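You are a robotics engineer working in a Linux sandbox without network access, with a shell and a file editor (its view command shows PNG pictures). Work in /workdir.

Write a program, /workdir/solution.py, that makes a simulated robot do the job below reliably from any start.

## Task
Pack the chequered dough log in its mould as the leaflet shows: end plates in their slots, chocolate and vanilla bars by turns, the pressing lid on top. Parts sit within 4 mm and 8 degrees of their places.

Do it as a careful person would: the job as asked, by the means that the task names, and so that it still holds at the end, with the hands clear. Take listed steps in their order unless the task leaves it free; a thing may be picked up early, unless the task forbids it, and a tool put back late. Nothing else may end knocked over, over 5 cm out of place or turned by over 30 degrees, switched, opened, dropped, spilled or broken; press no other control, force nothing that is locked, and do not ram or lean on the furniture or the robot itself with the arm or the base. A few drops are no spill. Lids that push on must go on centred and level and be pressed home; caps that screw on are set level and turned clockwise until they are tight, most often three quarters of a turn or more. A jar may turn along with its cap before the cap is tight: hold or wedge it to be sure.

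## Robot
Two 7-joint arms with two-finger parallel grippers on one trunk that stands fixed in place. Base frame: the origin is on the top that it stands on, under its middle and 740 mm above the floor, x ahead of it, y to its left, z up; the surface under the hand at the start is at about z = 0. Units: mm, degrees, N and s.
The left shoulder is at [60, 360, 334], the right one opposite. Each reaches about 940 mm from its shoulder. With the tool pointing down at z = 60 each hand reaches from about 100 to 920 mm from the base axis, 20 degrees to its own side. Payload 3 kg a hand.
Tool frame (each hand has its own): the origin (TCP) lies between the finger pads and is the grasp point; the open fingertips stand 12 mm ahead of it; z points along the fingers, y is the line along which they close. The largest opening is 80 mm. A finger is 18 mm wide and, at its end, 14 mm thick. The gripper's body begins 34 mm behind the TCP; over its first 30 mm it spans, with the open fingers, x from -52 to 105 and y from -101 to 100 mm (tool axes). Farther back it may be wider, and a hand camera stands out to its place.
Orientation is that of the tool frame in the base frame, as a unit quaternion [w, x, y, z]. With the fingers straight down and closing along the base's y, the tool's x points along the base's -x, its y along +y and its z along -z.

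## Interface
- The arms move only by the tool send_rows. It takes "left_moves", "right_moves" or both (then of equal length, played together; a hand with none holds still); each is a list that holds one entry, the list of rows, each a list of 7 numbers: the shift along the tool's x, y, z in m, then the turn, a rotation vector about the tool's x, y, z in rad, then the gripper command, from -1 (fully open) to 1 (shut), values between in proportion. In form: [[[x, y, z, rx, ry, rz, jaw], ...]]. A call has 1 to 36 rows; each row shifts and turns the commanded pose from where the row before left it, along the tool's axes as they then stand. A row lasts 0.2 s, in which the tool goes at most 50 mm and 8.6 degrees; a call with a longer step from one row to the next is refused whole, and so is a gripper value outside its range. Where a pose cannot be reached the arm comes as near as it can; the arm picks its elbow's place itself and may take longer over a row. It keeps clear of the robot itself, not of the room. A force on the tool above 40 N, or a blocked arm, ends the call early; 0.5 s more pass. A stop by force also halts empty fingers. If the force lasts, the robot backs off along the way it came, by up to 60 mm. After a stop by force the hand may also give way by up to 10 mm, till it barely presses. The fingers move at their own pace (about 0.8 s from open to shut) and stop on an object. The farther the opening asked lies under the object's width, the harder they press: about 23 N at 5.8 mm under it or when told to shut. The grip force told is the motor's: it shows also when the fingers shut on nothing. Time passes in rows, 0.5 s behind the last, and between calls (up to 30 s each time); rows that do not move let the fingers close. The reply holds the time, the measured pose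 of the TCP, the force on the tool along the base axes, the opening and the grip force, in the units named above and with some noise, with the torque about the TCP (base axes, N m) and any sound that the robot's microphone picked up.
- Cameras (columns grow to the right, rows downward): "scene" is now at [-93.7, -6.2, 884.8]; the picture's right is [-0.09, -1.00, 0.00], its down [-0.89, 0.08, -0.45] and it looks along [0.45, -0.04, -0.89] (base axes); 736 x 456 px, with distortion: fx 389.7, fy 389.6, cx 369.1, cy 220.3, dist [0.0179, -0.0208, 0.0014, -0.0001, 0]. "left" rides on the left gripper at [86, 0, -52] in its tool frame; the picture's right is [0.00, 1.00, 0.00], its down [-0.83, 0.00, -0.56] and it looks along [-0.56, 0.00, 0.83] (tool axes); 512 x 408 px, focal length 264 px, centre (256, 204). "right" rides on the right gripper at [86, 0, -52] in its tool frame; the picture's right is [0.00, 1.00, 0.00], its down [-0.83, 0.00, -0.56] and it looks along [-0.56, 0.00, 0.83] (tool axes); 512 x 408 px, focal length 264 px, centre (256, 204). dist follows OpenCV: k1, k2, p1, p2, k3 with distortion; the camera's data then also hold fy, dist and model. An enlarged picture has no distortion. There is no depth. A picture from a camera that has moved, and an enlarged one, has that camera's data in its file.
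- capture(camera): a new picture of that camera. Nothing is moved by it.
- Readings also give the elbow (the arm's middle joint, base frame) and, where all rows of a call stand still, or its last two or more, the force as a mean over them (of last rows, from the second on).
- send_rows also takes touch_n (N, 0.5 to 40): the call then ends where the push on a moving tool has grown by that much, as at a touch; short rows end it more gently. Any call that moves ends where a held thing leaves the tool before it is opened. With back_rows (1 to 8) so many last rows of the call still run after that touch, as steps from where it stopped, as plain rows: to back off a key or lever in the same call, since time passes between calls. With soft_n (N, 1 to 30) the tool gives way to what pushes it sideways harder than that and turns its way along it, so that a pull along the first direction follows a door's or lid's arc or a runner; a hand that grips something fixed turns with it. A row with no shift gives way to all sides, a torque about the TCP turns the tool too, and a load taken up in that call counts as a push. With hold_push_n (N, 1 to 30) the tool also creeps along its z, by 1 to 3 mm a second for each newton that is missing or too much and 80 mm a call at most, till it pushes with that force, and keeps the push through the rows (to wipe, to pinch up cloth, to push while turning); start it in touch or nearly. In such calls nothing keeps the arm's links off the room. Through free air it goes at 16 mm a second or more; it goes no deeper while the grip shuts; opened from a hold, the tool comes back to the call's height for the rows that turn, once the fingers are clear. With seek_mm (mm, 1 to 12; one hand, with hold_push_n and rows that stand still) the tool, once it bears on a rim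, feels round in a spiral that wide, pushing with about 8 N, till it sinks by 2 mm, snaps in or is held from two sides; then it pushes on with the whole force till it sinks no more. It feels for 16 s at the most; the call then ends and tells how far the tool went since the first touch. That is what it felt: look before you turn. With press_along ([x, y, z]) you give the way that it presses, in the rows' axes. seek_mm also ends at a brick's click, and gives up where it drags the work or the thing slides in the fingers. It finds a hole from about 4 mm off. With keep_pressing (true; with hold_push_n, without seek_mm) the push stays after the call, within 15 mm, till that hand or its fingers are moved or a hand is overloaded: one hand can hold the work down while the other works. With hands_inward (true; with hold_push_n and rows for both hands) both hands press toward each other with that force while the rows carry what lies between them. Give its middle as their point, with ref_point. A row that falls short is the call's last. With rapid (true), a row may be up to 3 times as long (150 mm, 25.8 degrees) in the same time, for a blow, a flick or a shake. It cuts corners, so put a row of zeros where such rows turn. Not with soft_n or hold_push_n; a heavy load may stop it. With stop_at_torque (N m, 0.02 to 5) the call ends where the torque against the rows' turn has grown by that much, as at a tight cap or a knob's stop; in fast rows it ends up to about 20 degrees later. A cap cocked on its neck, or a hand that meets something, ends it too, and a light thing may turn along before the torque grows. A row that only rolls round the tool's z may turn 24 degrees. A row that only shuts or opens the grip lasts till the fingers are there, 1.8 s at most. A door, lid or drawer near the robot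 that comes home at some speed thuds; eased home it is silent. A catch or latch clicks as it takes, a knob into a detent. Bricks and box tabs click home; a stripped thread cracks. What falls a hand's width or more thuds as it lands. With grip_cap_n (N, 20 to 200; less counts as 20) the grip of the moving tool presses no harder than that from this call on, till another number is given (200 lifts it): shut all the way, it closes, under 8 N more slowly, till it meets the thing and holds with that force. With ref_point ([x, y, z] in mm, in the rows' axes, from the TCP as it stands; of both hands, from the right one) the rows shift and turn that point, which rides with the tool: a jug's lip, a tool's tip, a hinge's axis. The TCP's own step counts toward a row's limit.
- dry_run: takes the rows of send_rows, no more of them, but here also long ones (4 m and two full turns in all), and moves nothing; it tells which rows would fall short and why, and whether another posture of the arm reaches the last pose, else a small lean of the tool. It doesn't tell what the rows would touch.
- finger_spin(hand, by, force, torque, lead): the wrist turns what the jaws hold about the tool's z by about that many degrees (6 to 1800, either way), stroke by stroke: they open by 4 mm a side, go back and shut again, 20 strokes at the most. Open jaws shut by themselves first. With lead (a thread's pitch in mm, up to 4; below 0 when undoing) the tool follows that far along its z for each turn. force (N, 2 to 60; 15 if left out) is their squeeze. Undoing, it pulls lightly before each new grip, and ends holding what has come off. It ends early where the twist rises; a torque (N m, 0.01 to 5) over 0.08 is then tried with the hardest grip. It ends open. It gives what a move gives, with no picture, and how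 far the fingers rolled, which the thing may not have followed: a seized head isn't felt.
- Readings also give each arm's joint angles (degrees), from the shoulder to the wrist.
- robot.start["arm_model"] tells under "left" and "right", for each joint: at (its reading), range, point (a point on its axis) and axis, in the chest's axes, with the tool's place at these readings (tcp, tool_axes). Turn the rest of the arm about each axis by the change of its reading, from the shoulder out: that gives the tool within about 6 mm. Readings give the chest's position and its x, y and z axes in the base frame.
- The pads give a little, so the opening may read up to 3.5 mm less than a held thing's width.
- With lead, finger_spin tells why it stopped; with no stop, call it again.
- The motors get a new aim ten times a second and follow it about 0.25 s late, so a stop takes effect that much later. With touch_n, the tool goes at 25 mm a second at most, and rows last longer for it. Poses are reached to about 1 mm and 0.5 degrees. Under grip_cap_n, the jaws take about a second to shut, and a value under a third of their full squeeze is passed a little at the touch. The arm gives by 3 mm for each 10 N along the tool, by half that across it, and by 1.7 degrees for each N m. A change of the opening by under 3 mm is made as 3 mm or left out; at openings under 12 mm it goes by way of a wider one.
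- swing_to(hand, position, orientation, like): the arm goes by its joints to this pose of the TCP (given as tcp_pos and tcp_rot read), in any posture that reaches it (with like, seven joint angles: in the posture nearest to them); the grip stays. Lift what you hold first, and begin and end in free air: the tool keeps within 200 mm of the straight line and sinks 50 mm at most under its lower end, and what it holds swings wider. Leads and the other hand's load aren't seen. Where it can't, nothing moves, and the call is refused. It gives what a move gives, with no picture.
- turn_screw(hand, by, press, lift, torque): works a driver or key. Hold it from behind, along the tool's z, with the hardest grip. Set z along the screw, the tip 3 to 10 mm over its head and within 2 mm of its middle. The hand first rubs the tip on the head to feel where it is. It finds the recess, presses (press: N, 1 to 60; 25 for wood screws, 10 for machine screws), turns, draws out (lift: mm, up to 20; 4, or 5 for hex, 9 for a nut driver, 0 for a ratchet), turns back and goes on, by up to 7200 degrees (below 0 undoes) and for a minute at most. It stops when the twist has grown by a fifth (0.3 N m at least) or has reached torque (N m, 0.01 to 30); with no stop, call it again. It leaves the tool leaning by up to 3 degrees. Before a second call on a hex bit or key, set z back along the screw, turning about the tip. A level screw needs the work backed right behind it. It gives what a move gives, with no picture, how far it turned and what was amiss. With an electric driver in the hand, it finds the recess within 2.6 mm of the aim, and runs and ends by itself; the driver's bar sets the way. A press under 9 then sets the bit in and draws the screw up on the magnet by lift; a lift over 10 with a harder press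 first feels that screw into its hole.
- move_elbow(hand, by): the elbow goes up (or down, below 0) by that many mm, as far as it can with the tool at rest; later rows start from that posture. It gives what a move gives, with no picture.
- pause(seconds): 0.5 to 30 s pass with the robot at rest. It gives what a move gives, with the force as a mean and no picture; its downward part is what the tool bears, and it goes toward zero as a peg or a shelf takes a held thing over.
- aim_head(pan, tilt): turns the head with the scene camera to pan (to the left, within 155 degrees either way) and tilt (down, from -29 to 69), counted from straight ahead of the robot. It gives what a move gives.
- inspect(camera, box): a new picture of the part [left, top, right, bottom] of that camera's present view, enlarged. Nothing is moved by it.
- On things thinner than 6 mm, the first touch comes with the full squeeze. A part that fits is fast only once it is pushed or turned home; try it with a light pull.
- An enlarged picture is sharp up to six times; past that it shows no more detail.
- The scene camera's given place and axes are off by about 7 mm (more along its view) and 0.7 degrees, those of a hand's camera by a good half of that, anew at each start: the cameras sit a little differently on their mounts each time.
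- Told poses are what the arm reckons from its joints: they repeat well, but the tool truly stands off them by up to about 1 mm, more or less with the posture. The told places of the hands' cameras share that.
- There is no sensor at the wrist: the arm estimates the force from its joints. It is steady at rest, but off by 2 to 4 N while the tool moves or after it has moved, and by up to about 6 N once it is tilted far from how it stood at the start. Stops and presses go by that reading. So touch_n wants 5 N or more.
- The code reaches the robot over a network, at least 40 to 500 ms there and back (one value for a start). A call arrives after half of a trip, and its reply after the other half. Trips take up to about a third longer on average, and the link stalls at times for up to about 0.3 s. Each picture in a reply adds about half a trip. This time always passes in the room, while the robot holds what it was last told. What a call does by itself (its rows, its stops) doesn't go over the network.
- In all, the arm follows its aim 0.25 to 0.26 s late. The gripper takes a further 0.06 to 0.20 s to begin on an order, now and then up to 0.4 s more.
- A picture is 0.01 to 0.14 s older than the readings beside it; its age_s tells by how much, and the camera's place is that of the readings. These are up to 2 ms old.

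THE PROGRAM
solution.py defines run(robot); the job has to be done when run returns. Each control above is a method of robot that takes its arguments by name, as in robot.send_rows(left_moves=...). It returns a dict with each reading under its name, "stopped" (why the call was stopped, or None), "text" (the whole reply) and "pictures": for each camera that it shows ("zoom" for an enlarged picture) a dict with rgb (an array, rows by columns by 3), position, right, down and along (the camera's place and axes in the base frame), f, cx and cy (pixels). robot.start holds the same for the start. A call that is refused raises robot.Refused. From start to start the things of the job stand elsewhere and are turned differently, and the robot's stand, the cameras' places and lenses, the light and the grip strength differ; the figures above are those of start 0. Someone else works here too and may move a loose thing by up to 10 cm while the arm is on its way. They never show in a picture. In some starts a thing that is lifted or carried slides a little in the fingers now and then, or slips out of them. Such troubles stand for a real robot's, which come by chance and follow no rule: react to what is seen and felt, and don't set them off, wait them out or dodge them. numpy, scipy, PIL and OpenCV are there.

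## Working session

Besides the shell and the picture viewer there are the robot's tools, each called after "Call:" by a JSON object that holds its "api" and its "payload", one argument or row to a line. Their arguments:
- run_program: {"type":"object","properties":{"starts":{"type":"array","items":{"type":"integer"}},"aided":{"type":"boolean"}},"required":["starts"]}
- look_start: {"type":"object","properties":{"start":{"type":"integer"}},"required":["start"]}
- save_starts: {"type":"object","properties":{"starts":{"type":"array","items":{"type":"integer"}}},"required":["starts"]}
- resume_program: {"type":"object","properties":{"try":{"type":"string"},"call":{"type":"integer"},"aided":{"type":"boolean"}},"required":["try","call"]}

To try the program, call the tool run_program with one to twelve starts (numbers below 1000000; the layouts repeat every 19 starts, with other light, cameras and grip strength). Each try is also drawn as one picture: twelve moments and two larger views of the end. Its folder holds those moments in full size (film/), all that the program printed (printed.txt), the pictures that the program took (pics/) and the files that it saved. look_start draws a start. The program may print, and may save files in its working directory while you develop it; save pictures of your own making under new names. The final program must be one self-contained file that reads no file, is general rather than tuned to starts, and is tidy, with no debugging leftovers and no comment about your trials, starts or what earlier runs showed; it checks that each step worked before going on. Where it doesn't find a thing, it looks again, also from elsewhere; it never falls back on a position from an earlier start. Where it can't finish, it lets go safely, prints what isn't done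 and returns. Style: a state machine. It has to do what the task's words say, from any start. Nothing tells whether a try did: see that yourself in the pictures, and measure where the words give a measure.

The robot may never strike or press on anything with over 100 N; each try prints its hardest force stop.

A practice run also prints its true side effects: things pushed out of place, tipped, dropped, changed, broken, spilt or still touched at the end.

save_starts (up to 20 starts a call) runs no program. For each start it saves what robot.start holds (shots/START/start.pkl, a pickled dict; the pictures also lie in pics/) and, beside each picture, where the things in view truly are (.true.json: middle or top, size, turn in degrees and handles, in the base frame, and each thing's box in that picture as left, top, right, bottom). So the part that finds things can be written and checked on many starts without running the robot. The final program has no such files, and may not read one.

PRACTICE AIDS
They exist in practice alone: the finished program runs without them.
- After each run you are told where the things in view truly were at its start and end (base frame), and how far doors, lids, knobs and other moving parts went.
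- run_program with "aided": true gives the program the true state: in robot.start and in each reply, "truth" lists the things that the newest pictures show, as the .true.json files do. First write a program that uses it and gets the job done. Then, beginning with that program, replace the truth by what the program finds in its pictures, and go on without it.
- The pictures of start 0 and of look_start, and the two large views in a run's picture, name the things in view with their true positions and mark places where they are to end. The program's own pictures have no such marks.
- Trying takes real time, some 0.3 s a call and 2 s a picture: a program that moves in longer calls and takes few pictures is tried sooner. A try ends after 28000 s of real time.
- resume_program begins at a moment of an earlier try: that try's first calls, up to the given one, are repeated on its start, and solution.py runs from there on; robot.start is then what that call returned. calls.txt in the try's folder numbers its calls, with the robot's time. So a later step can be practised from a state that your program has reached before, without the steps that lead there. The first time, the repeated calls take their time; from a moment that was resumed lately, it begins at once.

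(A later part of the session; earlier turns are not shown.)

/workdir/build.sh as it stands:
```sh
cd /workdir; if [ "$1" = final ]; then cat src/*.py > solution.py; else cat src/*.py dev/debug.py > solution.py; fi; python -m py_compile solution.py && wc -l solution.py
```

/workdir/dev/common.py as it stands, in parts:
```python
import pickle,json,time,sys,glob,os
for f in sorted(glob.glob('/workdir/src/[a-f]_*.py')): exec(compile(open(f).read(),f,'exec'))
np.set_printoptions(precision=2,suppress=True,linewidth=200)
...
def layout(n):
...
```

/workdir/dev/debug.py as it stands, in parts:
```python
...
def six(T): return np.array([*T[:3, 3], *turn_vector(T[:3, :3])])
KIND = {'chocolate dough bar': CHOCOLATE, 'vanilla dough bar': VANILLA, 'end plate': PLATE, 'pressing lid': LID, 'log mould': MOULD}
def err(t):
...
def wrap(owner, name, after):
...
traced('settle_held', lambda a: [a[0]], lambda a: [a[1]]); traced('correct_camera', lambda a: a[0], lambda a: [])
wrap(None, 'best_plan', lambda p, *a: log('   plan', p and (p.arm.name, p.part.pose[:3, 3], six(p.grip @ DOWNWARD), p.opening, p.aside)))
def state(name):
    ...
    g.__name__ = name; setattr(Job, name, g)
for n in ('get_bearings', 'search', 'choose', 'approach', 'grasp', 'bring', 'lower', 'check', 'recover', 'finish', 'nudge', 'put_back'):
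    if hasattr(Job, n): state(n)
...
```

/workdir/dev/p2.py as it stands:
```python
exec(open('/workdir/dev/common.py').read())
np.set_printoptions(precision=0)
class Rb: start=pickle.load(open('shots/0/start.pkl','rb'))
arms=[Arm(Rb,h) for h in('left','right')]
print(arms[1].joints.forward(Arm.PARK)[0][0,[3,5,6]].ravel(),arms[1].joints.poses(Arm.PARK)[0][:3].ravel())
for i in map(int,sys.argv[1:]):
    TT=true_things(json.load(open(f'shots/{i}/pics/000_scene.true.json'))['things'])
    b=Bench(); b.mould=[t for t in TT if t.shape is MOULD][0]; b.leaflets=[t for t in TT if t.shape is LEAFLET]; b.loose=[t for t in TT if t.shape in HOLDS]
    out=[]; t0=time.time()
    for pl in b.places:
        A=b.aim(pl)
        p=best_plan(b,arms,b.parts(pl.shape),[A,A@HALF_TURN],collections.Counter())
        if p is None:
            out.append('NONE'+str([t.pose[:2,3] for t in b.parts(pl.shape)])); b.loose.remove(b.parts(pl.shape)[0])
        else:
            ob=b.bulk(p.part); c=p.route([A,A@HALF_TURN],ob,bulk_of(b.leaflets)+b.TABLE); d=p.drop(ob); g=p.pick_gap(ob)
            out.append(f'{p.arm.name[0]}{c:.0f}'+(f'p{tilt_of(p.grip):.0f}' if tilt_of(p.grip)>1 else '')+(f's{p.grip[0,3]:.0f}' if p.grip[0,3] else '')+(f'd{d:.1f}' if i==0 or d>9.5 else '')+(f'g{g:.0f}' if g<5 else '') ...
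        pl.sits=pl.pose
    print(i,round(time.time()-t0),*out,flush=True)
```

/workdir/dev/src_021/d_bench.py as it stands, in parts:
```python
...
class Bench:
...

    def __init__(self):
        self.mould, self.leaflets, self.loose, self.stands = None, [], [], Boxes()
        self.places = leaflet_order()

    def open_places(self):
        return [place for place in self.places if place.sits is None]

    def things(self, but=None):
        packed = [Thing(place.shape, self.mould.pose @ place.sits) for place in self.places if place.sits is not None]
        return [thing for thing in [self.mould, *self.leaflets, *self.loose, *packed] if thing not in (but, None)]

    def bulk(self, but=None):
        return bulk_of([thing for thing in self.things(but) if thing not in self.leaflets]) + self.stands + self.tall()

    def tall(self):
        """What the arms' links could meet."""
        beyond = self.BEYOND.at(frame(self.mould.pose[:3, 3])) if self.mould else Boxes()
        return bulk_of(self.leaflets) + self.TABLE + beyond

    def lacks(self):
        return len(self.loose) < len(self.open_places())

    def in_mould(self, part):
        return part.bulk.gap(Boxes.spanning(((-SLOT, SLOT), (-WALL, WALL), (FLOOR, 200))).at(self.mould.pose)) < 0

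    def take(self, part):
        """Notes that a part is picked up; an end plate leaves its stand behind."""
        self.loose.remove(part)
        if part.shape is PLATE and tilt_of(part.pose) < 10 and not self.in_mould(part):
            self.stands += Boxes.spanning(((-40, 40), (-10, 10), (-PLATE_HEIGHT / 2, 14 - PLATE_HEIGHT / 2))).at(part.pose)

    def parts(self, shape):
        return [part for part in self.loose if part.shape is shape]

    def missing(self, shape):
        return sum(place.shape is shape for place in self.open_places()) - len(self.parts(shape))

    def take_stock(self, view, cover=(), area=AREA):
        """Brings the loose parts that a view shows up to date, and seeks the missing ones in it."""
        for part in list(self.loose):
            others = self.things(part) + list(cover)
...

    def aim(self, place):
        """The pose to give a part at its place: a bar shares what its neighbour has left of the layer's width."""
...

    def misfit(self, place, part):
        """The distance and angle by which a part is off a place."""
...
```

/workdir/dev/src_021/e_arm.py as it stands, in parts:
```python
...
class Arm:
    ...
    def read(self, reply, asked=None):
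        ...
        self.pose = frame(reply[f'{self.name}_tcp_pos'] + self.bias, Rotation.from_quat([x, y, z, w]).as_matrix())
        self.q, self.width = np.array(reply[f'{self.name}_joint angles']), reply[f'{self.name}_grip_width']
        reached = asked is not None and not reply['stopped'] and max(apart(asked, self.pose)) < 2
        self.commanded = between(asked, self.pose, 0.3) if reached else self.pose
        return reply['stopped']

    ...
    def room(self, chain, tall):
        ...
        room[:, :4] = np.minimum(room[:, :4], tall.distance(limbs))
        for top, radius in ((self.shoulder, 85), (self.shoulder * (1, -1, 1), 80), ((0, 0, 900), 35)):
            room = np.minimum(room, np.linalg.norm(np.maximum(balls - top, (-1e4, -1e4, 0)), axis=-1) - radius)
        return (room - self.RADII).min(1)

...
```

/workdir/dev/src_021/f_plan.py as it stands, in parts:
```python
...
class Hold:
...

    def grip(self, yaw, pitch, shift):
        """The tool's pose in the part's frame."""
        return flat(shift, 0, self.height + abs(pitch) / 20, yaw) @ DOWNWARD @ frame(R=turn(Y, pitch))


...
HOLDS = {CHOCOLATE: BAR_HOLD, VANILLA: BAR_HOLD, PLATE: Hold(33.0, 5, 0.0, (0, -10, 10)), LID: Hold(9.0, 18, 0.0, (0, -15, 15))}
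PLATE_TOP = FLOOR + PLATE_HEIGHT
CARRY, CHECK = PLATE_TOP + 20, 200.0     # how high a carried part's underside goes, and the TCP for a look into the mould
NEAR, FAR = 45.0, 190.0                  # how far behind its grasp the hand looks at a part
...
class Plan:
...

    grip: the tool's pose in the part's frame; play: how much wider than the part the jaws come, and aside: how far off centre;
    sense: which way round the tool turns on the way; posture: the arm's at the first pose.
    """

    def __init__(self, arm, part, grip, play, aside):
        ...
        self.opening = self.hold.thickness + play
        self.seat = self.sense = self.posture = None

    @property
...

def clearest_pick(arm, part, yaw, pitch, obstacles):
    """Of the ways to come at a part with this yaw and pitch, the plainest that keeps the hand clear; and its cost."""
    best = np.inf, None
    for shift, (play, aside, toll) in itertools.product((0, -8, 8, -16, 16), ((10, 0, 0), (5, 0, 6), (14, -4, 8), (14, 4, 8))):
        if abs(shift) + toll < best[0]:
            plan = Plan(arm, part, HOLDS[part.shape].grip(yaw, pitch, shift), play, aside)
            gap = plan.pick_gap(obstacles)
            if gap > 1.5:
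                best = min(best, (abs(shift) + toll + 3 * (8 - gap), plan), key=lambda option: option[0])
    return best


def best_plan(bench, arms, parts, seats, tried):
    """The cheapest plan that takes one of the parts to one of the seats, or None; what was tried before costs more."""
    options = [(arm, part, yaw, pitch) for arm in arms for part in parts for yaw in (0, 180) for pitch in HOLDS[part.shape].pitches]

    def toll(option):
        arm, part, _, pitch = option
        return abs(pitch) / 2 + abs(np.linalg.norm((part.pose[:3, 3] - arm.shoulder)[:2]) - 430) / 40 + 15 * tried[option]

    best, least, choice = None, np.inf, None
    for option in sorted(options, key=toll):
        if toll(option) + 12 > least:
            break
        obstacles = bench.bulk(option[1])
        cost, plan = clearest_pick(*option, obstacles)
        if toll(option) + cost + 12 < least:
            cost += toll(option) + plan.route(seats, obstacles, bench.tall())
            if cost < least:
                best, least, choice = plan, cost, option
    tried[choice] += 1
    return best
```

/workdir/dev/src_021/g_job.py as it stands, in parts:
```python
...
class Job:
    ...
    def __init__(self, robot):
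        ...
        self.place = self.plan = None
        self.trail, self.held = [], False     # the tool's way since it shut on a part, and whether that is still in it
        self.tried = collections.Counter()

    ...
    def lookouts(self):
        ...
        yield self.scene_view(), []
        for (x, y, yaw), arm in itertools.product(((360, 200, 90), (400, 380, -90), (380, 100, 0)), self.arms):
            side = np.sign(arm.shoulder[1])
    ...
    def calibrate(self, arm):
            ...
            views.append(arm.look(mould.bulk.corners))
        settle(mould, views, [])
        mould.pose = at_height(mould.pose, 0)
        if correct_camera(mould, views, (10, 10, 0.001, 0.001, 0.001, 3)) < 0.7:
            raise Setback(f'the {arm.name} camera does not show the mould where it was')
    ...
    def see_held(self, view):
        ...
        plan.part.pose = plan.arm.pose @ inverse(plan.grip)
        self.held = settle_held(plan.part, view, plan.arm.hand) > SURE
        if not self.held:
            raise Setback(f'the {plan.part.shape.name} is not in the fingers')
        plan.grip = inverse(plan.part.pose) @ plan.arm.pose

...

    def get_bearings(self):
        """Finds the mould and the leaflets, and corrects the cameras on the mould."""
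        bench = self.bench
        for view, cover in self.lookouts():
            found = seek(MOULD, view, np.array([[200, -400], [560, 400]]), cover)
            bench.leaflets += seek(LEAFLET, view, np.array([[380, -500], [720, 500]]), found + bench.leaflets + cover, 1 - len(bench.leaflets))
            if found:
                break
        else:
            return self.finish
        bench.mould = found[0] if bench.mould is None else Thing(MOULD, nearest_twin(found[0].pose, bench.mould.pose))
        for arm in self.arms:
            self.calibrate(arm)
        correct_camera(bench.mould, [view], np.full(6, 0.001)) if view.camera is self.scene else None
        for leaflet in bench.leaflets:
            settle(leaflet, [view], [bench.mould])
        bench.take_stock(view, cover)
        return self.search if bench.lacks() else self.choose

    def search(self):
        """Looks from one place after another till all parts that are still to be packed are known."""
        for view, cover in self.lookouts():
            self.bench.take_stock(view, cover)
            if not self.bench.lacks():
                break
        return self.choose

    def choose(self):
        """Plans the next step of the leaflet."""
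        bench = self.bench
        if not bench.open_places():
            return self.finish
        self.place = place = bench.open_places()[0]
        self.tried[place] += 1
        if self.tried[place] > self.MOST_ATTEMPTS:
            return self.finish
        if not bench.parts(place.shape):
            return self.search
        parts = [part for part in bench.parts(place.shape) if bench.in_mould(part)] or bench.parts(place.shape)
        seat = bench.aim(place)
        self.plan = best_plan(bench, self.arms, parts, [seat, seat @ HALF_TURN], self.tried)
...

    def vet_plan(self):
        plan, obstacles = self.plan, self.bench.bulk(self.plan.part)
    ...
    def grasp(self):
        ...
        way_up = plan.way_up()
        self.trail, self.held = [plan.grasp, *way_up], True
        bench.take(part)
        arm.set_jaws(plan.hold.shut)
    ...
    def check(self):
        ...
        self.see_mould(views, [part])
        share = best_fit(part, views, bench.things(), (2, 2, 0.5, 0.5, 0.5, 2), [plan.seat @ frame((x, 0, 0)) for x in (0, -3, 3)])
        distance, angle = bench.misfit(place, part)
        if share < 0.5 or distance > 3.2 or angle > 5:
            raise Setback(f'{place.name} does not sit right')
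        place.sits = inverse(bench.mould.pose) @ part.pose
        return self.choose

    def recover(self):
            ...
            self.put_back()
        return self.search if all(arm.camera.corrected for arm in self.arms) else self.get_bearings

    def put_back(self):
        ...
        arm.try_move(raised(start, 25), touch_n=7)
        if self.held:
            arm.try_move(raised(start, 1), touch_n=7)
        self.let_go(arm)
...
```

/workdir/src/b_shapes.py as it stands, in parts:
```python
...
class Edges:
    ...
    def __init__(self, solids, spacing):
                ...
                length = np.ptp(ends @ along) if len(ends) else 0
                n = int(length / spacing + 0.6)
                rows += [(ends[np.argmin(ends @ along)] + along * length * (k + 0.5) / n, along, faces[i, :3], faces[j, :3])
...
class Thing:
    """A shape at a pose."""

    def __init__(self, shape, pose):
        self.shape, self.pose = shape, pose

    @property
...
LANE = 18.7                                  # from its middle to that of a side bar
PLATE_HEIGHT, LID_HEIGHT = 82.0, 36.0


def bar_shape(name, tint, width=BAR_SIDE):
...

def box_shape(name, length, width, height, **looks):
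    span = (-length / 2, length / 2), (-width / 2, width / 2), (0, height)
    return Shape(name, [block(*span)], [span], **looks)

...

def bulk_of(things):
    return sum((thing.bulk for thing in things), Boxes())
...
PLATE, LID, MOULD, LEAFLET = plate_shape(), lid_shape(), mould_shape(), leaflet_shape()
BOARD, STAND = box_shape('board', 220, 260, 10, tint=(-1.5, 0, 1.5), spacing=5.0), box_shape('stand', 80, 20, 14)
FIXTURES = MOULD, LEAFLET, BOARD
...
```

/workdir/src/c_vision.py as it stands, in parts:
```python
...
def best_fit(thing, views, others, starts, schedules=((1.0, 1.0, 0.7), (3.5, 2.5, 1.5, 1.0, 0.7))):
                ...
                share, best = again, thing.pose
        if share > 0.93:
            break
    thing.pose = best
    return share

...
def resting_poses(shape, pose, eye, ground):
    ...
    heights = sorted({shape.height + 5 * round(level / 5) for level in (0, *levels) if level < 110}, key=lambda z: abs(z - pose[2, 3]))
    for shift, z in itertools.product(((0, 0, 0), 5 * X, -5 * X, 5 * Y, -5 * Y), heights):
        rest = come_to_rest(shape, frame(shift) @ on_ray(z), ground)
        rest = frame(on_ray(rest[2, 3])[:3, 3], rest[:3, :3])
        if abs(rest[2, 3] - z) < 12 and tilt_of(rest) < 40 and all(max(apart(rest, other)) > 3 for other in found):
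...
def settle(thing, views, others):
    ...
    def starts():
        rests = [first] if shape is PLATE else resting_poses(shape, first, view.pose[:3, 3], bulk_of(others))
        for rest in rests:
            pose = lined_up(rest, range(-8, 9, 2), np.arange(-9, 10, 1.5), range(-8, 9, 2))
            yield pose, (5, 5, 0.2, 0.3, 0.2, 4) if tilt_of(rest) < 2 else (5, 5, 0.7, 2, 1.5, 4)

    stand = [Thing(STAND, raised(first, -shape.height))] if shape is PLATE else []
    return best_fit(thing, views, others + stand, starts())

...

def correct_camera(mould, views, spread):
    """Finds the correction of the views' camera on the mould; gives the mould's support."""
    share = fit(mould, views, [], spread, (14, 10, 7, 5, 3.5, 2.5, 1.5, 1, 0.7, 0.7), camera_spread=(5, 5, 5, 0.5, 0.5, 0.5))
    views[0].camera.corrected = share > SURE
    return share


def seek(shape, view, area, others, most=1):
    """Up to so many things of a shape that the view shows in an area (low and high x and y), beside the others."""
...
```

```bash
cd /workdir && python - <<'E'
exec(open('dev/ed.py').read())
# ---- shapes
sub('src/b_shapes.py',"n = int(length / spacing + 0.6)","n = max(int(length / spacing + 0.6), 9 * (length > 4 * spacing))")
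sub('src/b_shapes.py','''    """A shape at a pose."""

    def __init__(self, shape, pose):
        self.shape, self.pose = shape, pose
''','''    """A shape at a pose, and from how far that was seen."""

    def __init__(self, shape, pose):
        self.shape, self.pose, self.seen_from = shape, pose, np.inf
''')
sub('src/b_shapes.py',"return Shape(name, [block(*span)], [span], **looks)","return Shape(name, [block(*span, bevel=bevel)], [span], **looks)")
sub('src/b_shapes.py',"def box_shape(name, length, width, height, **looks):","def box_shape(name, length, width, height, bevel=0.0, **looks):")
sub('src/b_shapes.py',"box_shape('board', 220, 260, 10, tint","box_shape('board', 220, 260, 10, bevel=2.0, tint")
sub('src/b_shapes.py',"PLATE_HEIGHT, LID_HEIGHT = 82.0, 36.0\n","PLATE_HEIGHT, LID_HEIGHT = 82.0, 36.0\nPLATE_TOP = FLOOR + PLATE_HEIGHT\n")
# ---- vision
sub('src/c_vision.py',"        if share > 0.93:\n            break\n    thing.pose = best\n","        if share > 0.95:\n            break\n    thing.pose, thing.seen_from = best, apart(views[0].pose, best)[0]\n")
sub('src/c_vision.py','''    for shift, z in itertools.product(((0, 0, 0), 5 * X, -5 * X, 5 * Y, -5 * Y), heights):
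        rest = come_to_rest(shape, frame(shift) @ on_ray(z), ground)
''','''    for shift, z in itertools.product((0 * X, 6 * X, -6 * X, 5 * Y, -5 * Y, 14 * X, -14 * X), heights):
        rest = come_to_rest(shape, on_ray(z) @ frame(shift), ground)
''')
sub('src/c_vision.py','''        for rest in rests:
            pose = lined_up(rest, range(-8, 9, 2), np.arange(-9, 10, 1.5), range(-8, 9, 2))
            yield pose, (5, 5, 0.2, 0.3, 0.2, 4) if tilt_of(rest) < 2 else (5, 5, 0.7, 2, 1.5, 4)
''','''        for rest in rests:
            pose = lined_up(rest, range(-8, 9, 2), np.arange(-9, 10, 1.5), range(-8, 9, 2))
            for x in (0, -4, 4) if apart(view.pose, pose)[0] < 200 else (0,):
                yield pose @ frame((x, 0, 0)), (5, 5, 0.2, 0.3, 0.2, 4) if tilt_of(rest) < 2 else (5, 5, 0.7, 2, 1.5, 4)
''')
s=open('src/c_vision.py').read()
s=s[:s.index('def seek(')]+'''def seek(shape, view, area, others, most=1, level=None):
    """Up to so many things of a shape that the view shows in an area (low and high x and y), beside the others.

    They are sought on the table and the boards, or else at a given level.
    """
    step, yaws = {MOULD: (10, range(0, 180, 10)), LEAFLET: (14, range(-120, -59, 4)), BOARD: (12, range(0, 180, 5)),
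                  PLATE: (10, range(0, 180, 12)), LID: (9, range(0, 180, 10))}.get(shape, (7, range(0, 180, 8)))
    spots = np.array([(x, y, 0) for x in np.arange(*area[:, 0], step) for y in np.arange(*area[:, 1], step)], float)
    if shape not in FIXTURES:
        spots[:, 2] = shape.height + (level or bulk_of(others).top(spots + 5 * Z))
    spots = spots[view.shows(spots)]
    if most < 1 or not len(spots):
        return []
    poses = np.tile([flat(0, 0, 0, yaw) for yaw in yaws], (len(spots), 1, 1, 1))
    poses[..., :3, 3] += spots[:, None]
    poses = poses.reshape(-1, 4, 4)
    scores, sure, likely = view.likeness(shape, poses, 0.7 * step), [], {}
    poses, scores = poses[scores > 0.4], scores[scores > 0.4]
    for _ in range(most + 14):
        if len(sure) == most or not len(poses):
            break
        thing = Thing(shape, poses[scores.argmax()])
        far = thing.bulk.distance(poses[:, :3, 3]) > step
        poses, scores = poses[far], scores[far]
        known = others + sure + list(likely)
        belief = sighting(thing, view, known) if stands_free(thing, view, known, 12) else 0
        if belief > 0.25:
            sure.append(thing)
        elif belief > 0:
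            likely[thing] = belief
    return (sure + sorted(likely, key=likely.get, reverse=True))[:most]


def stands_free(thing, view, others, play):
    """Whether a thing would be in plain view, and not inside another."""
    shown, whole = (len(view.match(thing, cover, 1.0)[0]) for cover in (others, []))
    return shown > 0.6 * whole and thing.bulk.gap(bulk_of(others)) > -play


def sighting(thing, view, others):
    """Fits a thing to a view, and tells by how much its edges and its colour show better than they have to."""
    share = settle(thing, [view], others)
    colour = view.likeness(thing.shape, thing.pose[None], 4)[0]
    least, both = (0.35, 0.85) if thing.shape is BOARD else (0.4, 1.1) if thing.shape in FIXTURES else (0.5, 1.35)
    return share + colour - both if min(share, colour) > least and stands_free(thing, view, others, 4 + 20 * (thing.shape in FIXTURES)) else -1
'''
s=s.replace('''def correct_camera(mould, views, spread):
    """Finds the correction of the views' camera on the mould; gives the mould's support."""
    share = fit(mould, views, [], spread, (14, 10, 7, 5, 3.5, 2.5, 1.5, 1, 0.7, 0.7), camera_spread=(5, 5, 5, 0.5, 0.5, 0.5))
''','''def correct_camera(mould, views, spread):
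    """Finds the correction of the views' camera on the mould; gives the mould's support."""
    seen, view = Thing(MOULD, mould.pose), views[0]
    settle(seen, [view], [])
    mould.pose = at_height(seen.pose, 0) if spread[0] > 1 else mould.pose
    view.camera.fix = inverse(view.told) @ frame((mould.pose - seen.pose)[:3, 3]) @ view.pose
    share = fit(mould, views, [], spread, (14, 10, 7, 5, 3.5, 2.5, 1.5, 1, 0.7, 0.7), camera_spread=(5, 5, 5, 0.5, 0.5, 0.5))
''').replace("    views[0].camera.corrected = share > SURE","    view.camera.corrected = share > SURE")
open('src/c_vision.py','w').write(s)
# ---- bench
s=open('src/d_bench.py').read()
a=s.index("    def __init__(self):\n        self.mould"); b=s.index("    def aim(self")
s=s[:a]+'''    def __init__(self):
        self.mould, self.fixtures, self.loose, self.places = None, [], [], leaflet_order()

    def open_places(self):
        return [place for place in self.places if place.sits is None]

    def things(self, but=None):
        packed = [Thing(place.shape, self.mould.pose @ place.sits) for place in self.places if place.sits is not None]
        return [thing for thing in [self.mould, *self.fixtures, *self.loose, *packed] if thing not in (but, None)]

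    def all_of(self, shape):
        return [thing for thing in self.fixtures + self.loose if thing.shape is shape]

    def bulk(self, but=None):
        return bulk_of([thing for thing in self.things(but) if thing.shape is not LEAFLET]) + self.tall()

    def tall(self):
        """What the arms' links could meet."""
        beyond = self.BEYOND.at(frame(self.mould.pose[:3, 3])) if self.mould else Boxes()
        return bulk_of(self.all_of(LEAFLET)) + self.TABLE + beyond

    def missing(self, shape):
        wanted = {LEAFLET: 1, BOARD: 2}.get(shape) or sum(place.shape is shape for place in self.open_places())
        return wanted - len(self.all_of(shape))

    def lacks(self):
        return len(self.loose) < len(self.open_places())

    def in_mould(self, part):
        return part.bulk.gap(Boxes.spanning(((-SLOT, SLOT), (-WALL, WALL), (FLOOR, 200))).at(self.mould.pose)) < 0

    def take(self, part):
        """Notes that a part is picked up; an end plate leaves its stand behind."""
        self.loose.remove(part)
        if part.shape is PLATE and not self.in_mould(part):
            self.fixtures.append(stand_of(part))

    def take_stock(self, view, cover, area=AREA):
        """Brings the things that a view shows up to date, and seeks the missing ones in it."""
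        for board in self.all_of(BOARD):
            known = board.pose
            if fit(board, [view], self.things(board) + cover, (3, 3, 0.01, 0.01, 0.01, 0.5), (7, 4, 2.5, 1.5)) < 0.5:
                board.pose = known
        self.fixtures += seek(BOARD, view, area, self.things() + cover, self.missing(BOARD))
        for part in list(self.loose):
            self.review(part, view, self.things(part) + cover)
        for shape in (PLATE, VANILLA, CHOCOLATE, LID):
            self.loose += seek(shape, view, area, self.things() + cover, self.missing(shape))

    def review(self, part, view, others):
        """Keeps the best pose known of a loose part, or forgets a part that is plainly gone."""
        distance, seen = apart(view.pose, part.pose)[0], Thing(part.shape, part.pose)
        if not view.shows(part.bulk.corners).all() or not stands_free(part, view, others, 100):
            return
        if distance > 0.7 * part.seen_from and support(part, [view], others) > SURE:
            return
        if sighting(seen, view, others) > 0:
            if distance < 1.5 * part.seen_from or max(apart(seen.pose, part.pose)) > 12:
                part.pose, part.seen_from = seen.pose, distance
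        elif view.likeness(part.shape, part.pose[None], 5)[0] < 0.6:
            self.loose.remove(part)

    def search_mould(self, view, cover):
        """Seeks the part that is next in turn in the mould and on it."""
        shape = self.open_places()[0].shape
        for level in FLOOR + BAR_SIDE * np.arange(1 if shape is PLATE else 5):
            self.loose += seek(shape, view, around(self.mould.pose[:3, 3], 100), self.things() + cover, self.missing(shape), level)

'''+s[b:]
s=s[:s.index("    def misfit")]+'''    def fits(self, place, part):
        """Whether a part was seen from near to sit in a place."""
        distance, angle = apart(nearest_twin(self.mould.pose @ place.pose, part.pose), part.pose)
        return distance < 3.2 and angle < 5 and part.seen_from < 350
'''
open('src/d_bench.py','w').write(s)
sub('src/c_vision.py',"    stand = [Thing(STAND, raised(first, -shape.height))] if shape is PLATE else []\n    return best_fit(thing, views, others + stand, starts())","    return best_fit(thing, views, others + [stand_of(thing)] * (shape is PLATE), starts())")
sub('src/b_shapes.py',"def bulk_of(things):","def stand_of(plate):\n    return Thing(STAND, raised(levelled(plate.pose), -PLATE.height))\n\n\ndef bulk_of(things):")
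# ---- arm
sub('src/e_arm.py',"""        self.q, self.width = np.array(reply[f'{self.name}_joint angles']), reply[f'{self.name}_grip_width']
""","""        self.q, self.width = np.array(reply[f'{self.name}_joint angles']), reply[f'{self.name}_grip_width']
        self.holds = self.width > 1.5 and reply[f'{self.name}_grasp_force'] > 0.3
""")
sub('src/e_arm.py',"""        for top, radius in ((self.shoulder, 85), (self.shoulder * (1, -1, 1), 80), ((0, 0, 900), 35)):
""","""        columns = [(self.shoulder * (1, side, height), radius) for side in SIGNS for height, radius in ((1, 85), (0.35, 110))]
        for top, radius in columns + [((0, 0, 900), 35)]:
""")
# ---- plan
s=open('src/f_plan.py').read()
s=s.replace("PLATE_TOP = FLOOR + PLATE_HEIGHT\n","")
s=s.replace("def grip(self, yaw, pitch, shift):","def grip(self, yaw, pitch):").replace("flat(shift, 0, self.height","flat(0, 0, self.height")
s=s.replace('''    sense: which way round the tool turns on the way; posture: the arm's at the first pose.
''','''    sense: which way round the tool turns on the way; posture: the arm's at the first pose; cost: how awkward it all is.
''').replace("        self.seat = self.sense = self.posture = None\n","        self.seat = self.sense = self.posture = self.cost = None\n")
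s=s[:s.index("def clearest_pick")]+'''def clearest_pick(arm, part, yaw, pitch, obstacles):
    """Of the ways to come at a part with this yaw and pitch, the plainest that keeps the hand clear; and its cost."""
    best = np.inf, None
    for play, aside, toll in (10, 0, 0), (5, 0, 6), (14, -4, 8), (14, 4, 8):
        if toll < best[0]:
            plan = Plan(arm, part, HOLDS[part.shape].grip(yaw, pitch), play, aside)
            gap = plan.pick_gap(obstacles)
            if gap > 1.5:
                best = min(best, (toll + 3 * (8 - gap), plan), key=lambda option: option[0])
    return best


def best_plan(bench, arms, parts, seats, tried):
    """The cheapest plan that takes one of the parts to one of the seats, or None; what was tried before costs more."""
    options = [(arm, part, yaw, pitch) for arm in arms for part in parts for yaw in (0, 180) for pitch in HOLDS[part.shape].pitches]

    def toll(option):
        arm, part, _, pitch = option
        return abs(pitch) / 2 + abs(np.linalg.norm((part.pose[:3, 3] - arm.shoulder)[:2]) - 430) / 40 + 15 * tried[option]

    best, least, choice = None, np.inf, None
    for option in sorted(options, key=toll):
        if toll(option) + 12 > least:
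            break
        obstacles = bench.bulk(option[1])
        cost, plan = clearest_pick(*option, obstacles)
        if toll(option) + cost + 12 < least:
            plan.cost = cost + toll(option) + plan.route(seats, obstacles, bench.tall())
            if plan.cost < least:
                best, least, choice = plan, plan.cost, option
    tried[choice] += 1
    return best


class Push:
    """How an arm shoves a part along one of its own axes, with the fingers shut.

    heading, length: of the shove; yaw, lean: of the tool against it; rise: of the fingertips over the middle of the part's side.
    """

    opening = 0.0

    def __init__(self, part, heading, length, yaw, lean, rise):
        self.part, self.heading, self.length, self.yaw, self.lean, self.rise = part, heading, length, yaw, lean, rise
        self.arm = self.posture = self.cost = None

    @property
    def shove(self):
        return self.length * levelled(self.part.pose)[:3, :3] @ self.heading

    def stroke(self):
        """The tool's poses at the start of the shove, at its end and backed off from there."""
        body, hand, way = self.part.bulk, hand_shape(0).bulk, unit(self.shove)
        side = carry(body.poses[0], -self.heading * body.halves[0])
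        start = flat(*(side - 22 * way), angle_about(Z, X, way)) @ frame(R=turn_by(self.lean) @ turn(Z, self.yaw)) @ backed(DOWNWARD, 12)
        start = raised(start, side[2] + self.rise - hand.at(start).corners[:, 2].min())
        travel = self.length + hand.at(start).gap(body)
        return [frame(way * by) @ start for by in (0, travel, travel - 6)]

    def way_in(self):
        start = self.stroke()[0]
        return [backed(start, FAR), raised(start, 100), start]

    def way_ahead(self, obstacles=None):
        stroke = self.stroke()
        return [raised(stroke[0], 100), *stroke, at_height(stroke[-1], CHECK)]

    def pick_gap(self, obstacles):
        """How clear the hand stays of other things, and of the part while it comes down."""
        hand, way_in = hand_shape(0).bulk, self.way_in()
        return min(hand.at(*glide(way_in[:1] + self.way_ahead(), 15)).gap(obstacles, 8), hand.at(*glide(way_in, 15)).gap(self.part.bulk, 8))


def best_push(bench, arms, part, heading, length):
    """The plainest way to give a part a shove, or None."""
    best, least, obstacles, half = None, np.inf, bench.bulk(part), part.shape.bulk.halves[0, 2]
    leans = [0 * X] + [sign * by * axis for by in (12, 25) for axis in (X, Y) for sign in SIGNS]
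    for lean, rise, yaw in itertools.product(leans, (5 - half, half - 4.5), (0, -90, 90)):
        push, toll = Push(part, heading, length, yaw, lean, rise), np.abs(lean).max() / 2 + (rise + half) / 3
        if toll + 6 < least and (gap := push.pick_gap(obstacles)) > 2.5:
            way = push.way_in()[:1] + push.way_ahead()
            for arm in arms:
                q = arm.joints.postures(way[0], 10)
                costs = posture_costs(q, arm.follow(q, way, bench.tall())[0]) + toll + 2 * max(5 - gap, 0)
                if costs.min(initial=np.inf) < least:
                    best, least = push, costs.min()
                    push.arm, push.posture, push.cost = arm, q[costs.argmin()], least
    return best


def slide(part, shove, obstacles):
    """Where a part comes to lie if it is shoved so; None if something is in its way."""
    pose, steps = part.pose, int(np.linalg.norm(shove) // 10) + 1
    for _ in range(steps):
        pose = frame(shove / steps) @ pose
        if part.shape.bulk.at(raised(pose, 3)).gap(obstacles) < 0:
            return None
        pose = come_to_rest(part.shape, pose, obstacles)
    return pose


def best_nudge(bench, arms, parts, seats):
    """The shove after which one of the parts is easiest to take to a seat, or at least lies most in the open; or None."""
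    best, least = None, np.inf
    for length, part, heading in itertools.product((40, 70, 100), parts, (X, -X, Y, -Y)):
        if least < 30 + length / 10 or part.shape is PLATE:
            break
        start = part.pose
        end = slide(part, length * levelled(start)[:3, :3] @ heading, bench.bulk(part))
        push = None if end is None else best_push(bench, arms, part, heading, length)
        if push and push.cost + 12 < least:
            part.pose = end
            plan = best_plan(bench, arms, [part], seats, collections.Counter())
            cramped = 200 - hand_shape(30).bulk.at(raised(levelled(end), 25) @ DOWNWARD).gap(bench.bulk(part)) + abs(end[0, 3] - 350) / 5
            part.pose = start
            cost = push.cost + length / 10 + tilt_of(end) / 2 + (plan.cost if plan else cramped)
            if cost < least:
                best, least = push, cost
    return best


def lane_push(bench, arms, part, place):
    """The shove that takes a bar which lies in the right layer over to its place, or None."""
    off = carry(inverse(part.pose), bench.aim(place)[:3, 3])
    if part.shape in (PLATE, LID) or abs(off[2]) > 4 or abs(off[1]) < 2.5:
        return None
    return best_push(bench, arms, part, np.sign(off[1]) * Y, abs(off[1]) - 0.5)
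'''
open('src/f_plan.py','w').write(s)
E
sed -n 1,25p src/g_job.py >/dev/null; python - <<'E'
exec(open('/workdir/dev/ed.py').read())
G='src/g_job.py'
sub(G,"""        self.trail, self.held = [], False     # the tool's way since it shut on a part, and whether that is still in it
""","""        self.trail = []     # the tool's way since it shut on a part
""")
sub(G,'''        settle(mould, views, [])
        mould.pose = at_height(mould.pose, 0)
''','')
sub(G,"""        self.held = settle_held(plan.part, view, plan.arm.hand) > SURE
        if not self.held:
            raise Setback(f'the {plan.part.shape.name} is not in the fingers')
""","""        if settle_held(plan.part, view, plan.arm.hand) < (SURE if plan.arm.holds else 0.8):
            raise Setback(f'the {plan.part.shape.name} has slipped')
""")
s=open('/workdir/'+G).read()
a=s.index("    def get_bearings"); b=s.index("    def vet_plan")
s=s[:a]+'''    def get_bearings(self):
        """Finds the mould and the leaflet, corrects the cameras on the mould, and takes stock."""
        bench = self.bench
        for view, cover in self.lookouts():
            found = seek(MOULD, view, np.array([[200, -400], [560, 400]]), cover)
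            bench.fixtures += seek(LEAFLET, view, np.array([[380, -500], [720, 500]]), found + cover, bench.missing(LEAFLET))
            if found:
                break
        else:
            return self.finish
        bench.mould = found[0] if bench.mould is None else Thing(MOULD, nearest_twin(found[0].pose, bench.mould.pose))
        for arm in self.arms:
            self.calibrate(arm)
        if view.camera is self.scene:
            correct_camera(bench.mould, [view], np.full(6, 0.001))
        for leaflet in bench.all_of(LEAFLET):
            settle(leaflet, [view], [bench.mould])
        bench.take_stock(view, cover)
        return self.search if bench.lacks() else self.choose

    def search(self):
        """Looks from one place after another till all parts that are still to be packed are known."""
        for view, cover in self.lookouts():
            self.bench.take_stock(view, cover)
            if cover:
                self.bench.search_mould(view, cover)
            if not self.bench.lacks() and (cover or not any(map(self.bench.in_mould, self.bench.loose))):
                break
        return self.choose

    def choose(self):
        """Ticks off a part that sits in its place, or plans how to get one there."""
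        bench = self.bench
        if not bench.open_places():
            return self.finish
        self.place = place = bench.open_places()[0]
        strays = [part for part in bench.all_of(place.shape) if bench.in_mould(part)]
        if strays and bench.fits(place, strays[0]):
            bench.loose.remove(strays[0])
            place.sits = inverse(bench.mould.pose) @ strays[0].pose
            return self.choose
        self.tried[place] += 1
        if self.tried[place] > self.MOST_ATTEMPTS:
            return self.finish
        parts, seats = strays or bench.all_of(place.shape), [bench.aim(place), bench.aim(place) @ HALF_TURN]
        planners = [lambda: best_plan(bench, self.arms, parts, seats, self.tried), lambda: best_nudge(bench, self.arms, parts, seats)]
        if self.tried[place] % 5 == 0:
            planners.reverse()
        self.plan = (strays and lane_push(bench, self.arms, strays[0], place)) or planners[0]() or planners[1]()
        return self.approach if self.plan else self.search

    def approach(self):
        """Brings the hand over the part, and looks at that and its neighbours."""
        bench, plan = self.bench, self.plan
        arm, part = plan.arm, plan.part
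        self.park(but=arm)
        arm.swing(plan.posture, bench.bulk())
        arm.ready_jaws(plan.opening)
        area = around(part.pose[:3, 3], 130)
        view = arm.look(block(*area.T, (0, 60)))
        off = self.see_part(view)
        bench.take_stock(view, [arm.hand], area)
        if off > 20 or part not in bench.loose:
            return self.search if bench.lacks() else self.choose
        self.vet_plan()
        return self.nudge if isinstance(plan, Push) else self.close_in

    def nudge(self):
        """Shoves the part to where it is better placed, and looks where it has got to."""
        bench, push = self.bench, self.plan
        arm, part = push.arm, push.part
        over, start, end, back, up = push.way_ahead()
        arm.move(over, raised(start, 25))
        arm.ease(start)
        arm.try_move(end, touch_n=6)
        part.pose, part.seen_from = frame((arm.pose - end)[:3, 3] + push.shove) @ part.pose, np.inf
        arm.move(*[frame((arm.commanded - end)[:3, 3]) @ pose for pose in (back, up)], step=15)
        area = around(part.pose[:3, 3], 130)
        bench.take_stock(arm.look(block(*area.T, (0, 60))), [arm.hand], area)
        return self.search if bench.lacks() else self.choose

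    def close_in(self):
        """Lines the open hand up on the part by sight, from near."""
        plan = self.plan
        for _ in range(3):
            plan.arm.move(plan.way_in()[1], step=30)
            off = self.see_part(plan.arm.look(plan.part.bulk.grown(15).corners))
            if off > 25:
                raise Setback(f'the {plan.part.shape.name} is no longer where it was')
            self.vet_plan()
            if off < 3:
                break
        return self.grasp

'''+s[b:]
s=s.replace("        self.trail, self.held = [plan.grasp, *way_up], True\n","        self.trail = [plan.grasp, *way_up]\n").replace("        self.trail, self.held = [], False\n","        self.trail = []\n")
s=s.replace('''        share = best_fit(part, views, bench.things(), (2, 2, 0.5, 0.5, 0.5, 2), [plan.seat @ frame((x, 0, 0)) for x in (0, -3, 3)])
        distance, angle = bench.misfit(place, part)
        if share < 0.5 or distance > 3.2 or angle > 5:
            raise Setback(f'{place.name} does not sit right')
        place.sits = inverse(bench.mould.pose) @ part.pose
        return self.choose
''','''        starts = [(plan.seat @ frame((x, 0, 0)), (2, 2, 0.5, 0.5, 0.5, 2)) for x in (0, -3, 3)]
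        if best_fit(part, views, bench.things(), starts) > SURE:
            bench.loose.append(part)
        else:
            bench.search_mould(views[0], [])
        return self.search if bench.lacks() else self.choose
''')
s=s.replace("""        return self.search if all(arm.camera.corrected for arm in self.arms) else self.get_bearings
""","""        if not all(arm.camera.corrected for arm in self.arms):
            return self.get_bearings
        return self.search if self.bench.lacks() else self.choose
""").replace("        if self.held:\n","        if arm.holds:\n")
s=s.replace('''        for (x, y, yaw), arm in itertools.product(((360, 200, 90)''','''        for arm in self.arms if self.plan else ():
            with contextlib.suppress(Setback):
                self.stand(arm, overlook(self.bench.mould.pose, self.bench.mould.pose @ HALF_TURN))
                yield arm.look(self.bench.mould.bulk.grown(40).corners), [arm.hand]
                break
        for (x, y, yaw), arm in itertools.product(((360, 200, 90)''')
open('/workdir/'+G,'w').write(s)
sub('dev/debug.py',"wrap(None, 'best_plan', lambda p, *a: log('   plan', p and (p.arm.name, p.part.pose[:3, 3], six(p.grip @ DOWNWARD), p.opening, p.aside)))",
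"""wrap(Job, 'choose', lambda r, job: r.__name__ == 'approach' and (lambda p: log('   plan', p.arm.name, p.part.pose[:3, 3], f'cost {p.cost:.0f}', *(('PUSH', p.shove, p.yaw, p.lean, p.rise) if isinstance(p, Push) else (six(p.grip @ DOWNWARD), p.opening, p.aside))))(job.plan))""")
sub('dev/debug.py',"'approach', 'grasp'","'approach', 'close_in', 'grasp'")
sub('dev/debug.py',"'log mould': MOULD}","'log mould': MOULD, 'dough bar board': BOARD, 'mould parts board': BOARD}")
open('/workdir/dev/p2.py','w').write('''exec(open('/workdir/dev/common.py').read())
np.set_printoptions(precision=0)
class Rb: start=pickle.load(open('shots/0/start.pkl','rb'))
arms=[Arm(Rb,h) for h in('right','left')]
def bench_of(i):
    TT=layout(i); b=Bench(); b.mould=[t for t in TT if t.shape is MOULD][0]; b.fixtures=[t for t in TT if t.shape in (LEAFLET,BOARD)]; b.loose=[t for t in TT if t.shape in HOLDS]
    for t in b.loose:
        if 1<t.tilt<45:
            t.pose=min((frame(-d)@come_to_rest(t.shape,frame(d)@t.pose,bulk_of(b.fixtures)) for d in np.array([(x,y,0) for x in range(-4,5,2) for y in range(-4,5,2)],float)),key=lambda p:abs(tilt_of(p)-t.tilt))
    return b
def pack(b,out):
    for pl in b.open_places():
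        A=b.aim(pl); S=[A,A@HALF_TURN]
        for k in range(4):
            p=best_plan(b,arms,b.all_of(pl.shape),S,collections.Counter())
            if p: break
            t0=time.time(); n=best_nudge(b,arms,b.all_of(pl.shape),S)
            if not n: break
            out.append(f'PUSH({n.part.pose[:2,3]}+{n.shove[:2]} {n.arm.name[0]} y{n.yaw} l{n.lean[:2]} r{n.rise} {time.time()-t0:.0f}s)'); n.part.pose=slide(n.part,n.shove,b.bulk(n.part))
        if p is None:
            out.append('NONE'+str([t.pose[:2,3] for t in b.all_of(pl.shape)])); b.loose.remove(b.all_of(pl.shape)[0])
        else:
            ob=b.bulk(p.part); d=p.drop(ob); g=p.pick_gap(ob)
            out.append(f'{p.arm.name[0]}{p.cost:.0f}'+(f'p{tilt_of(p.grip):.0f}' if tilt_of(p.grip)>1 else '')+(f'd{d:.1f}' if d>9.5 else '')+(f'g{g:.0f}' if g<5 else '')+(f'o{p.opening}' if p.opening!=p.hold.loose else '')); b.take(p.part)
        pl.sits=pl.pose
if __name__=='__main__':
  for i in map(int,sys.argv[1:]):
    b=bench_of(i); out=[]; t0=time.time(); nb=len(b.all_of(BOARD)); pack(b,out)
    print(i,f'b{nb}',round(time.time()-t0),*out,flush=True)
''')
E
sh build.sh; export OMP_NUM_THREADS=1 OPENBLAS_NUM_THREADS=1; (python dev/p2.py 0 2 4 6 8 10 12 14 16 18 > /tmp/a 2>&1) & python dev/p2.py 1 3 5 7 9 11 13 15 17 > /tmp/b 2>&1; wait; cat /tmp/a /tmp/b
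```

```text
1593 solution.py
0 b2 12 r7 r17 l13 l11 r13 l70p30d12.5g2 r16 PUSH([ 271. -226.]+[-40.   3.] l y0 l[0. 0.] r-4.0 2s) l12 l21o32 PUSH([ 259. -312.]+[ 2. 70.] l y90 l[ 0. 12.] r4.5 4s) l11 r40g2o32 r3
2 b2 22 r3 r14 l2 l14 r15 l11 PUSH([270. 112.]+[  3. -40.] r y-90 l[0. 0.] r4.5 2s) r9 l17p10d10.0 PUSH([353. 249.]+[  7. -70.] r y0 l[0. 0.] r-4.0 4s) l13 PUSH([ 222. -423.]+[  0. -40.] l y-90 l[-25.  -0.] r4.5 6s) NONE[array([ 222., -463.])] r13 r17
4 b2 3 r3 r10 l2 l10 l15 l8 r10 l13 r13 l29p20d10.8 r29 r24g4o32
6 b2 3 r3 r15 l11 l13 l14 l11 r13 l20 r10 r36p30d11.5 r24 r12
8 b2 4 r4 r20 l2 l14 l6 l11 r13 l37p20d10.8g5 r9 l39p20d10.8 r14 r4
10 b2 5 r2 r8 l16 l12 r14 l10 r18 l16 r13 PUSH([243. -96.]+[-3. 40.] l y0 l[0. 0.] r4.5 1s) l8 r47p30d11.5g3 PUSH([401. -96.]+[66. 23.] l y90 l[0. 0.] r0.0 1s) r16p15
12 b2 46 r3 r16 l5 l16 l7 l19 r11 l35g3o32 r10 PUSH([ 224. -420.]+[-30. -27.] l y-90 l[0. 0.] r-4.0 11s) PUSH([ 194. -447.]+[-30. -27.] l y-90 l[ -0. -25.] r-4.0 12s) NONE[array([ 165., -474.])] PUSH([249. 284.]+[36. 93.] r y90 l[0. 0.] r-4.0 11s) r31 r2
14 b2 32 r3 r16 l11 l20 r12 l13 r13 l16 l23g4o32 PUSH([ 255. -426.]+[ -9. -39.] l y-90 l[0. 0.] r-4.0 9s) PUSH([ 246. -465.]+[ -9. -39.] l y-90 l[ -0. -12.] r-4.0 7s) PUSH([ 237. -504.]+[ 97. -22.] r y-90 l[ 0. 25.] r4.5 7s) r40p10d10.0 PUSH([256. 284.]+[38. 59.] r y90 l[0. 0.] r-4.0 3s) r17 r18p15
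16 b2 30 r3 r12 l8 l13 r14 l10 r15 l37g2o32 l37p20g2o32 PUSH([ 216. -363.]+[-26. -30.] l y0 l[ -0. -12.] r-4.0 11s) NONE[array([ 190., -393.])] PUSH([247. 354.]+[ 14. -99.] r y-90 l[ 0. 12.] r4.5 9s) r16 r2
18 b2 10 r2 r12 l11 l11 l6 l11 l15 l16 r9 r32p30d11.5 PUSH([205. 240.]+[-40.  -2.] r y0 l[ -0. -25.] r4.5 7s) r47p30d11.0 r5
1 b2 4 r3 r12 l4 l14 l11 l12 r13 l16p10d10.0 r12 r28p30d11.5 r32p30d11.0 r3
3 b2 21 r4 r15 l2 l23 r12 l29p10 r11 r32p10d10.0 l21g5o32 r32p30d11.5 PUSH([204. 248.]+[11. 38.] r y90 l[12.  0.] r-4.0 7s) PUSH([215. 286.]+[11. 38.] r y90 l[12.  0.] r-4.0 4s) NONE[array([226., 325.])] r8
5 b2 2 r2 r7 l6 l11 l12 l8 r12 l13 r13 l14 r14 r13o32
7 b2 23 r6 r7 l8 r12 r21 l7 l26 l12 PUSH([512. 263.]+[17. 68.] l y90 l[-12.  -0.] r-4.0 9s) l12g5 l13 PUSH([267. 396.]+[  5. 100.] r y90 l[0. 0.] r-4.0 11s) l42p30d11.5 r4
9 b2 5 r12 l10 l10 l8 r15 l28p20 r15 l33g3o23 r21p10 l13 r40p20d10.8 r9
11 b2 12 r4 r19 l1 l12 l10 l10 r13 l38g2o23 l17 l40p30d11.0 PUSH([224. 264.]+[-17. -98.] r y-90 l[-12.  -0.] r4.5 8s) r32g3o23 r3
13 b2 7 r6 r8 l6 l12 l18 l9 r17 r74p30d12.5g2 r11 PUSH([ 301. -101.]+[ 28. -28.] r y90 l[0. 0.] r4.5 1s) l11 r30p30d11.0 r4
15 b2 84 r10 r15 r10 l13 l28 l14 l39p10d10.0g3o32 l30p30d12.5 PUSH([191. 244.]+[-19. -67.] r y-90 l[-25.  -0.] r-4.0 27s) r31p20o32 l34p10d10.0g2 PUSH([244. 401.]+[-23.  33.] r y90 l[0. 0.] r-4.0 14s) PUSH([221. 434.]+[-23.  33.] r y90 l[ -0. -12.] r-4.0 13s) PUSH([198. 467.]+[-23.  33.] r y90 l[ -0. -25.] r-4.0 13s) NONE[array([175., 499.])] PUSH([394. -67.]+[ 17. -36.] l y0 l[ 0. 25.] r0.0 1s) r3
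17 b2 4 r4 r10 l4 l10 l8 l7 r18 l17 r26 l15 r34 r2
```

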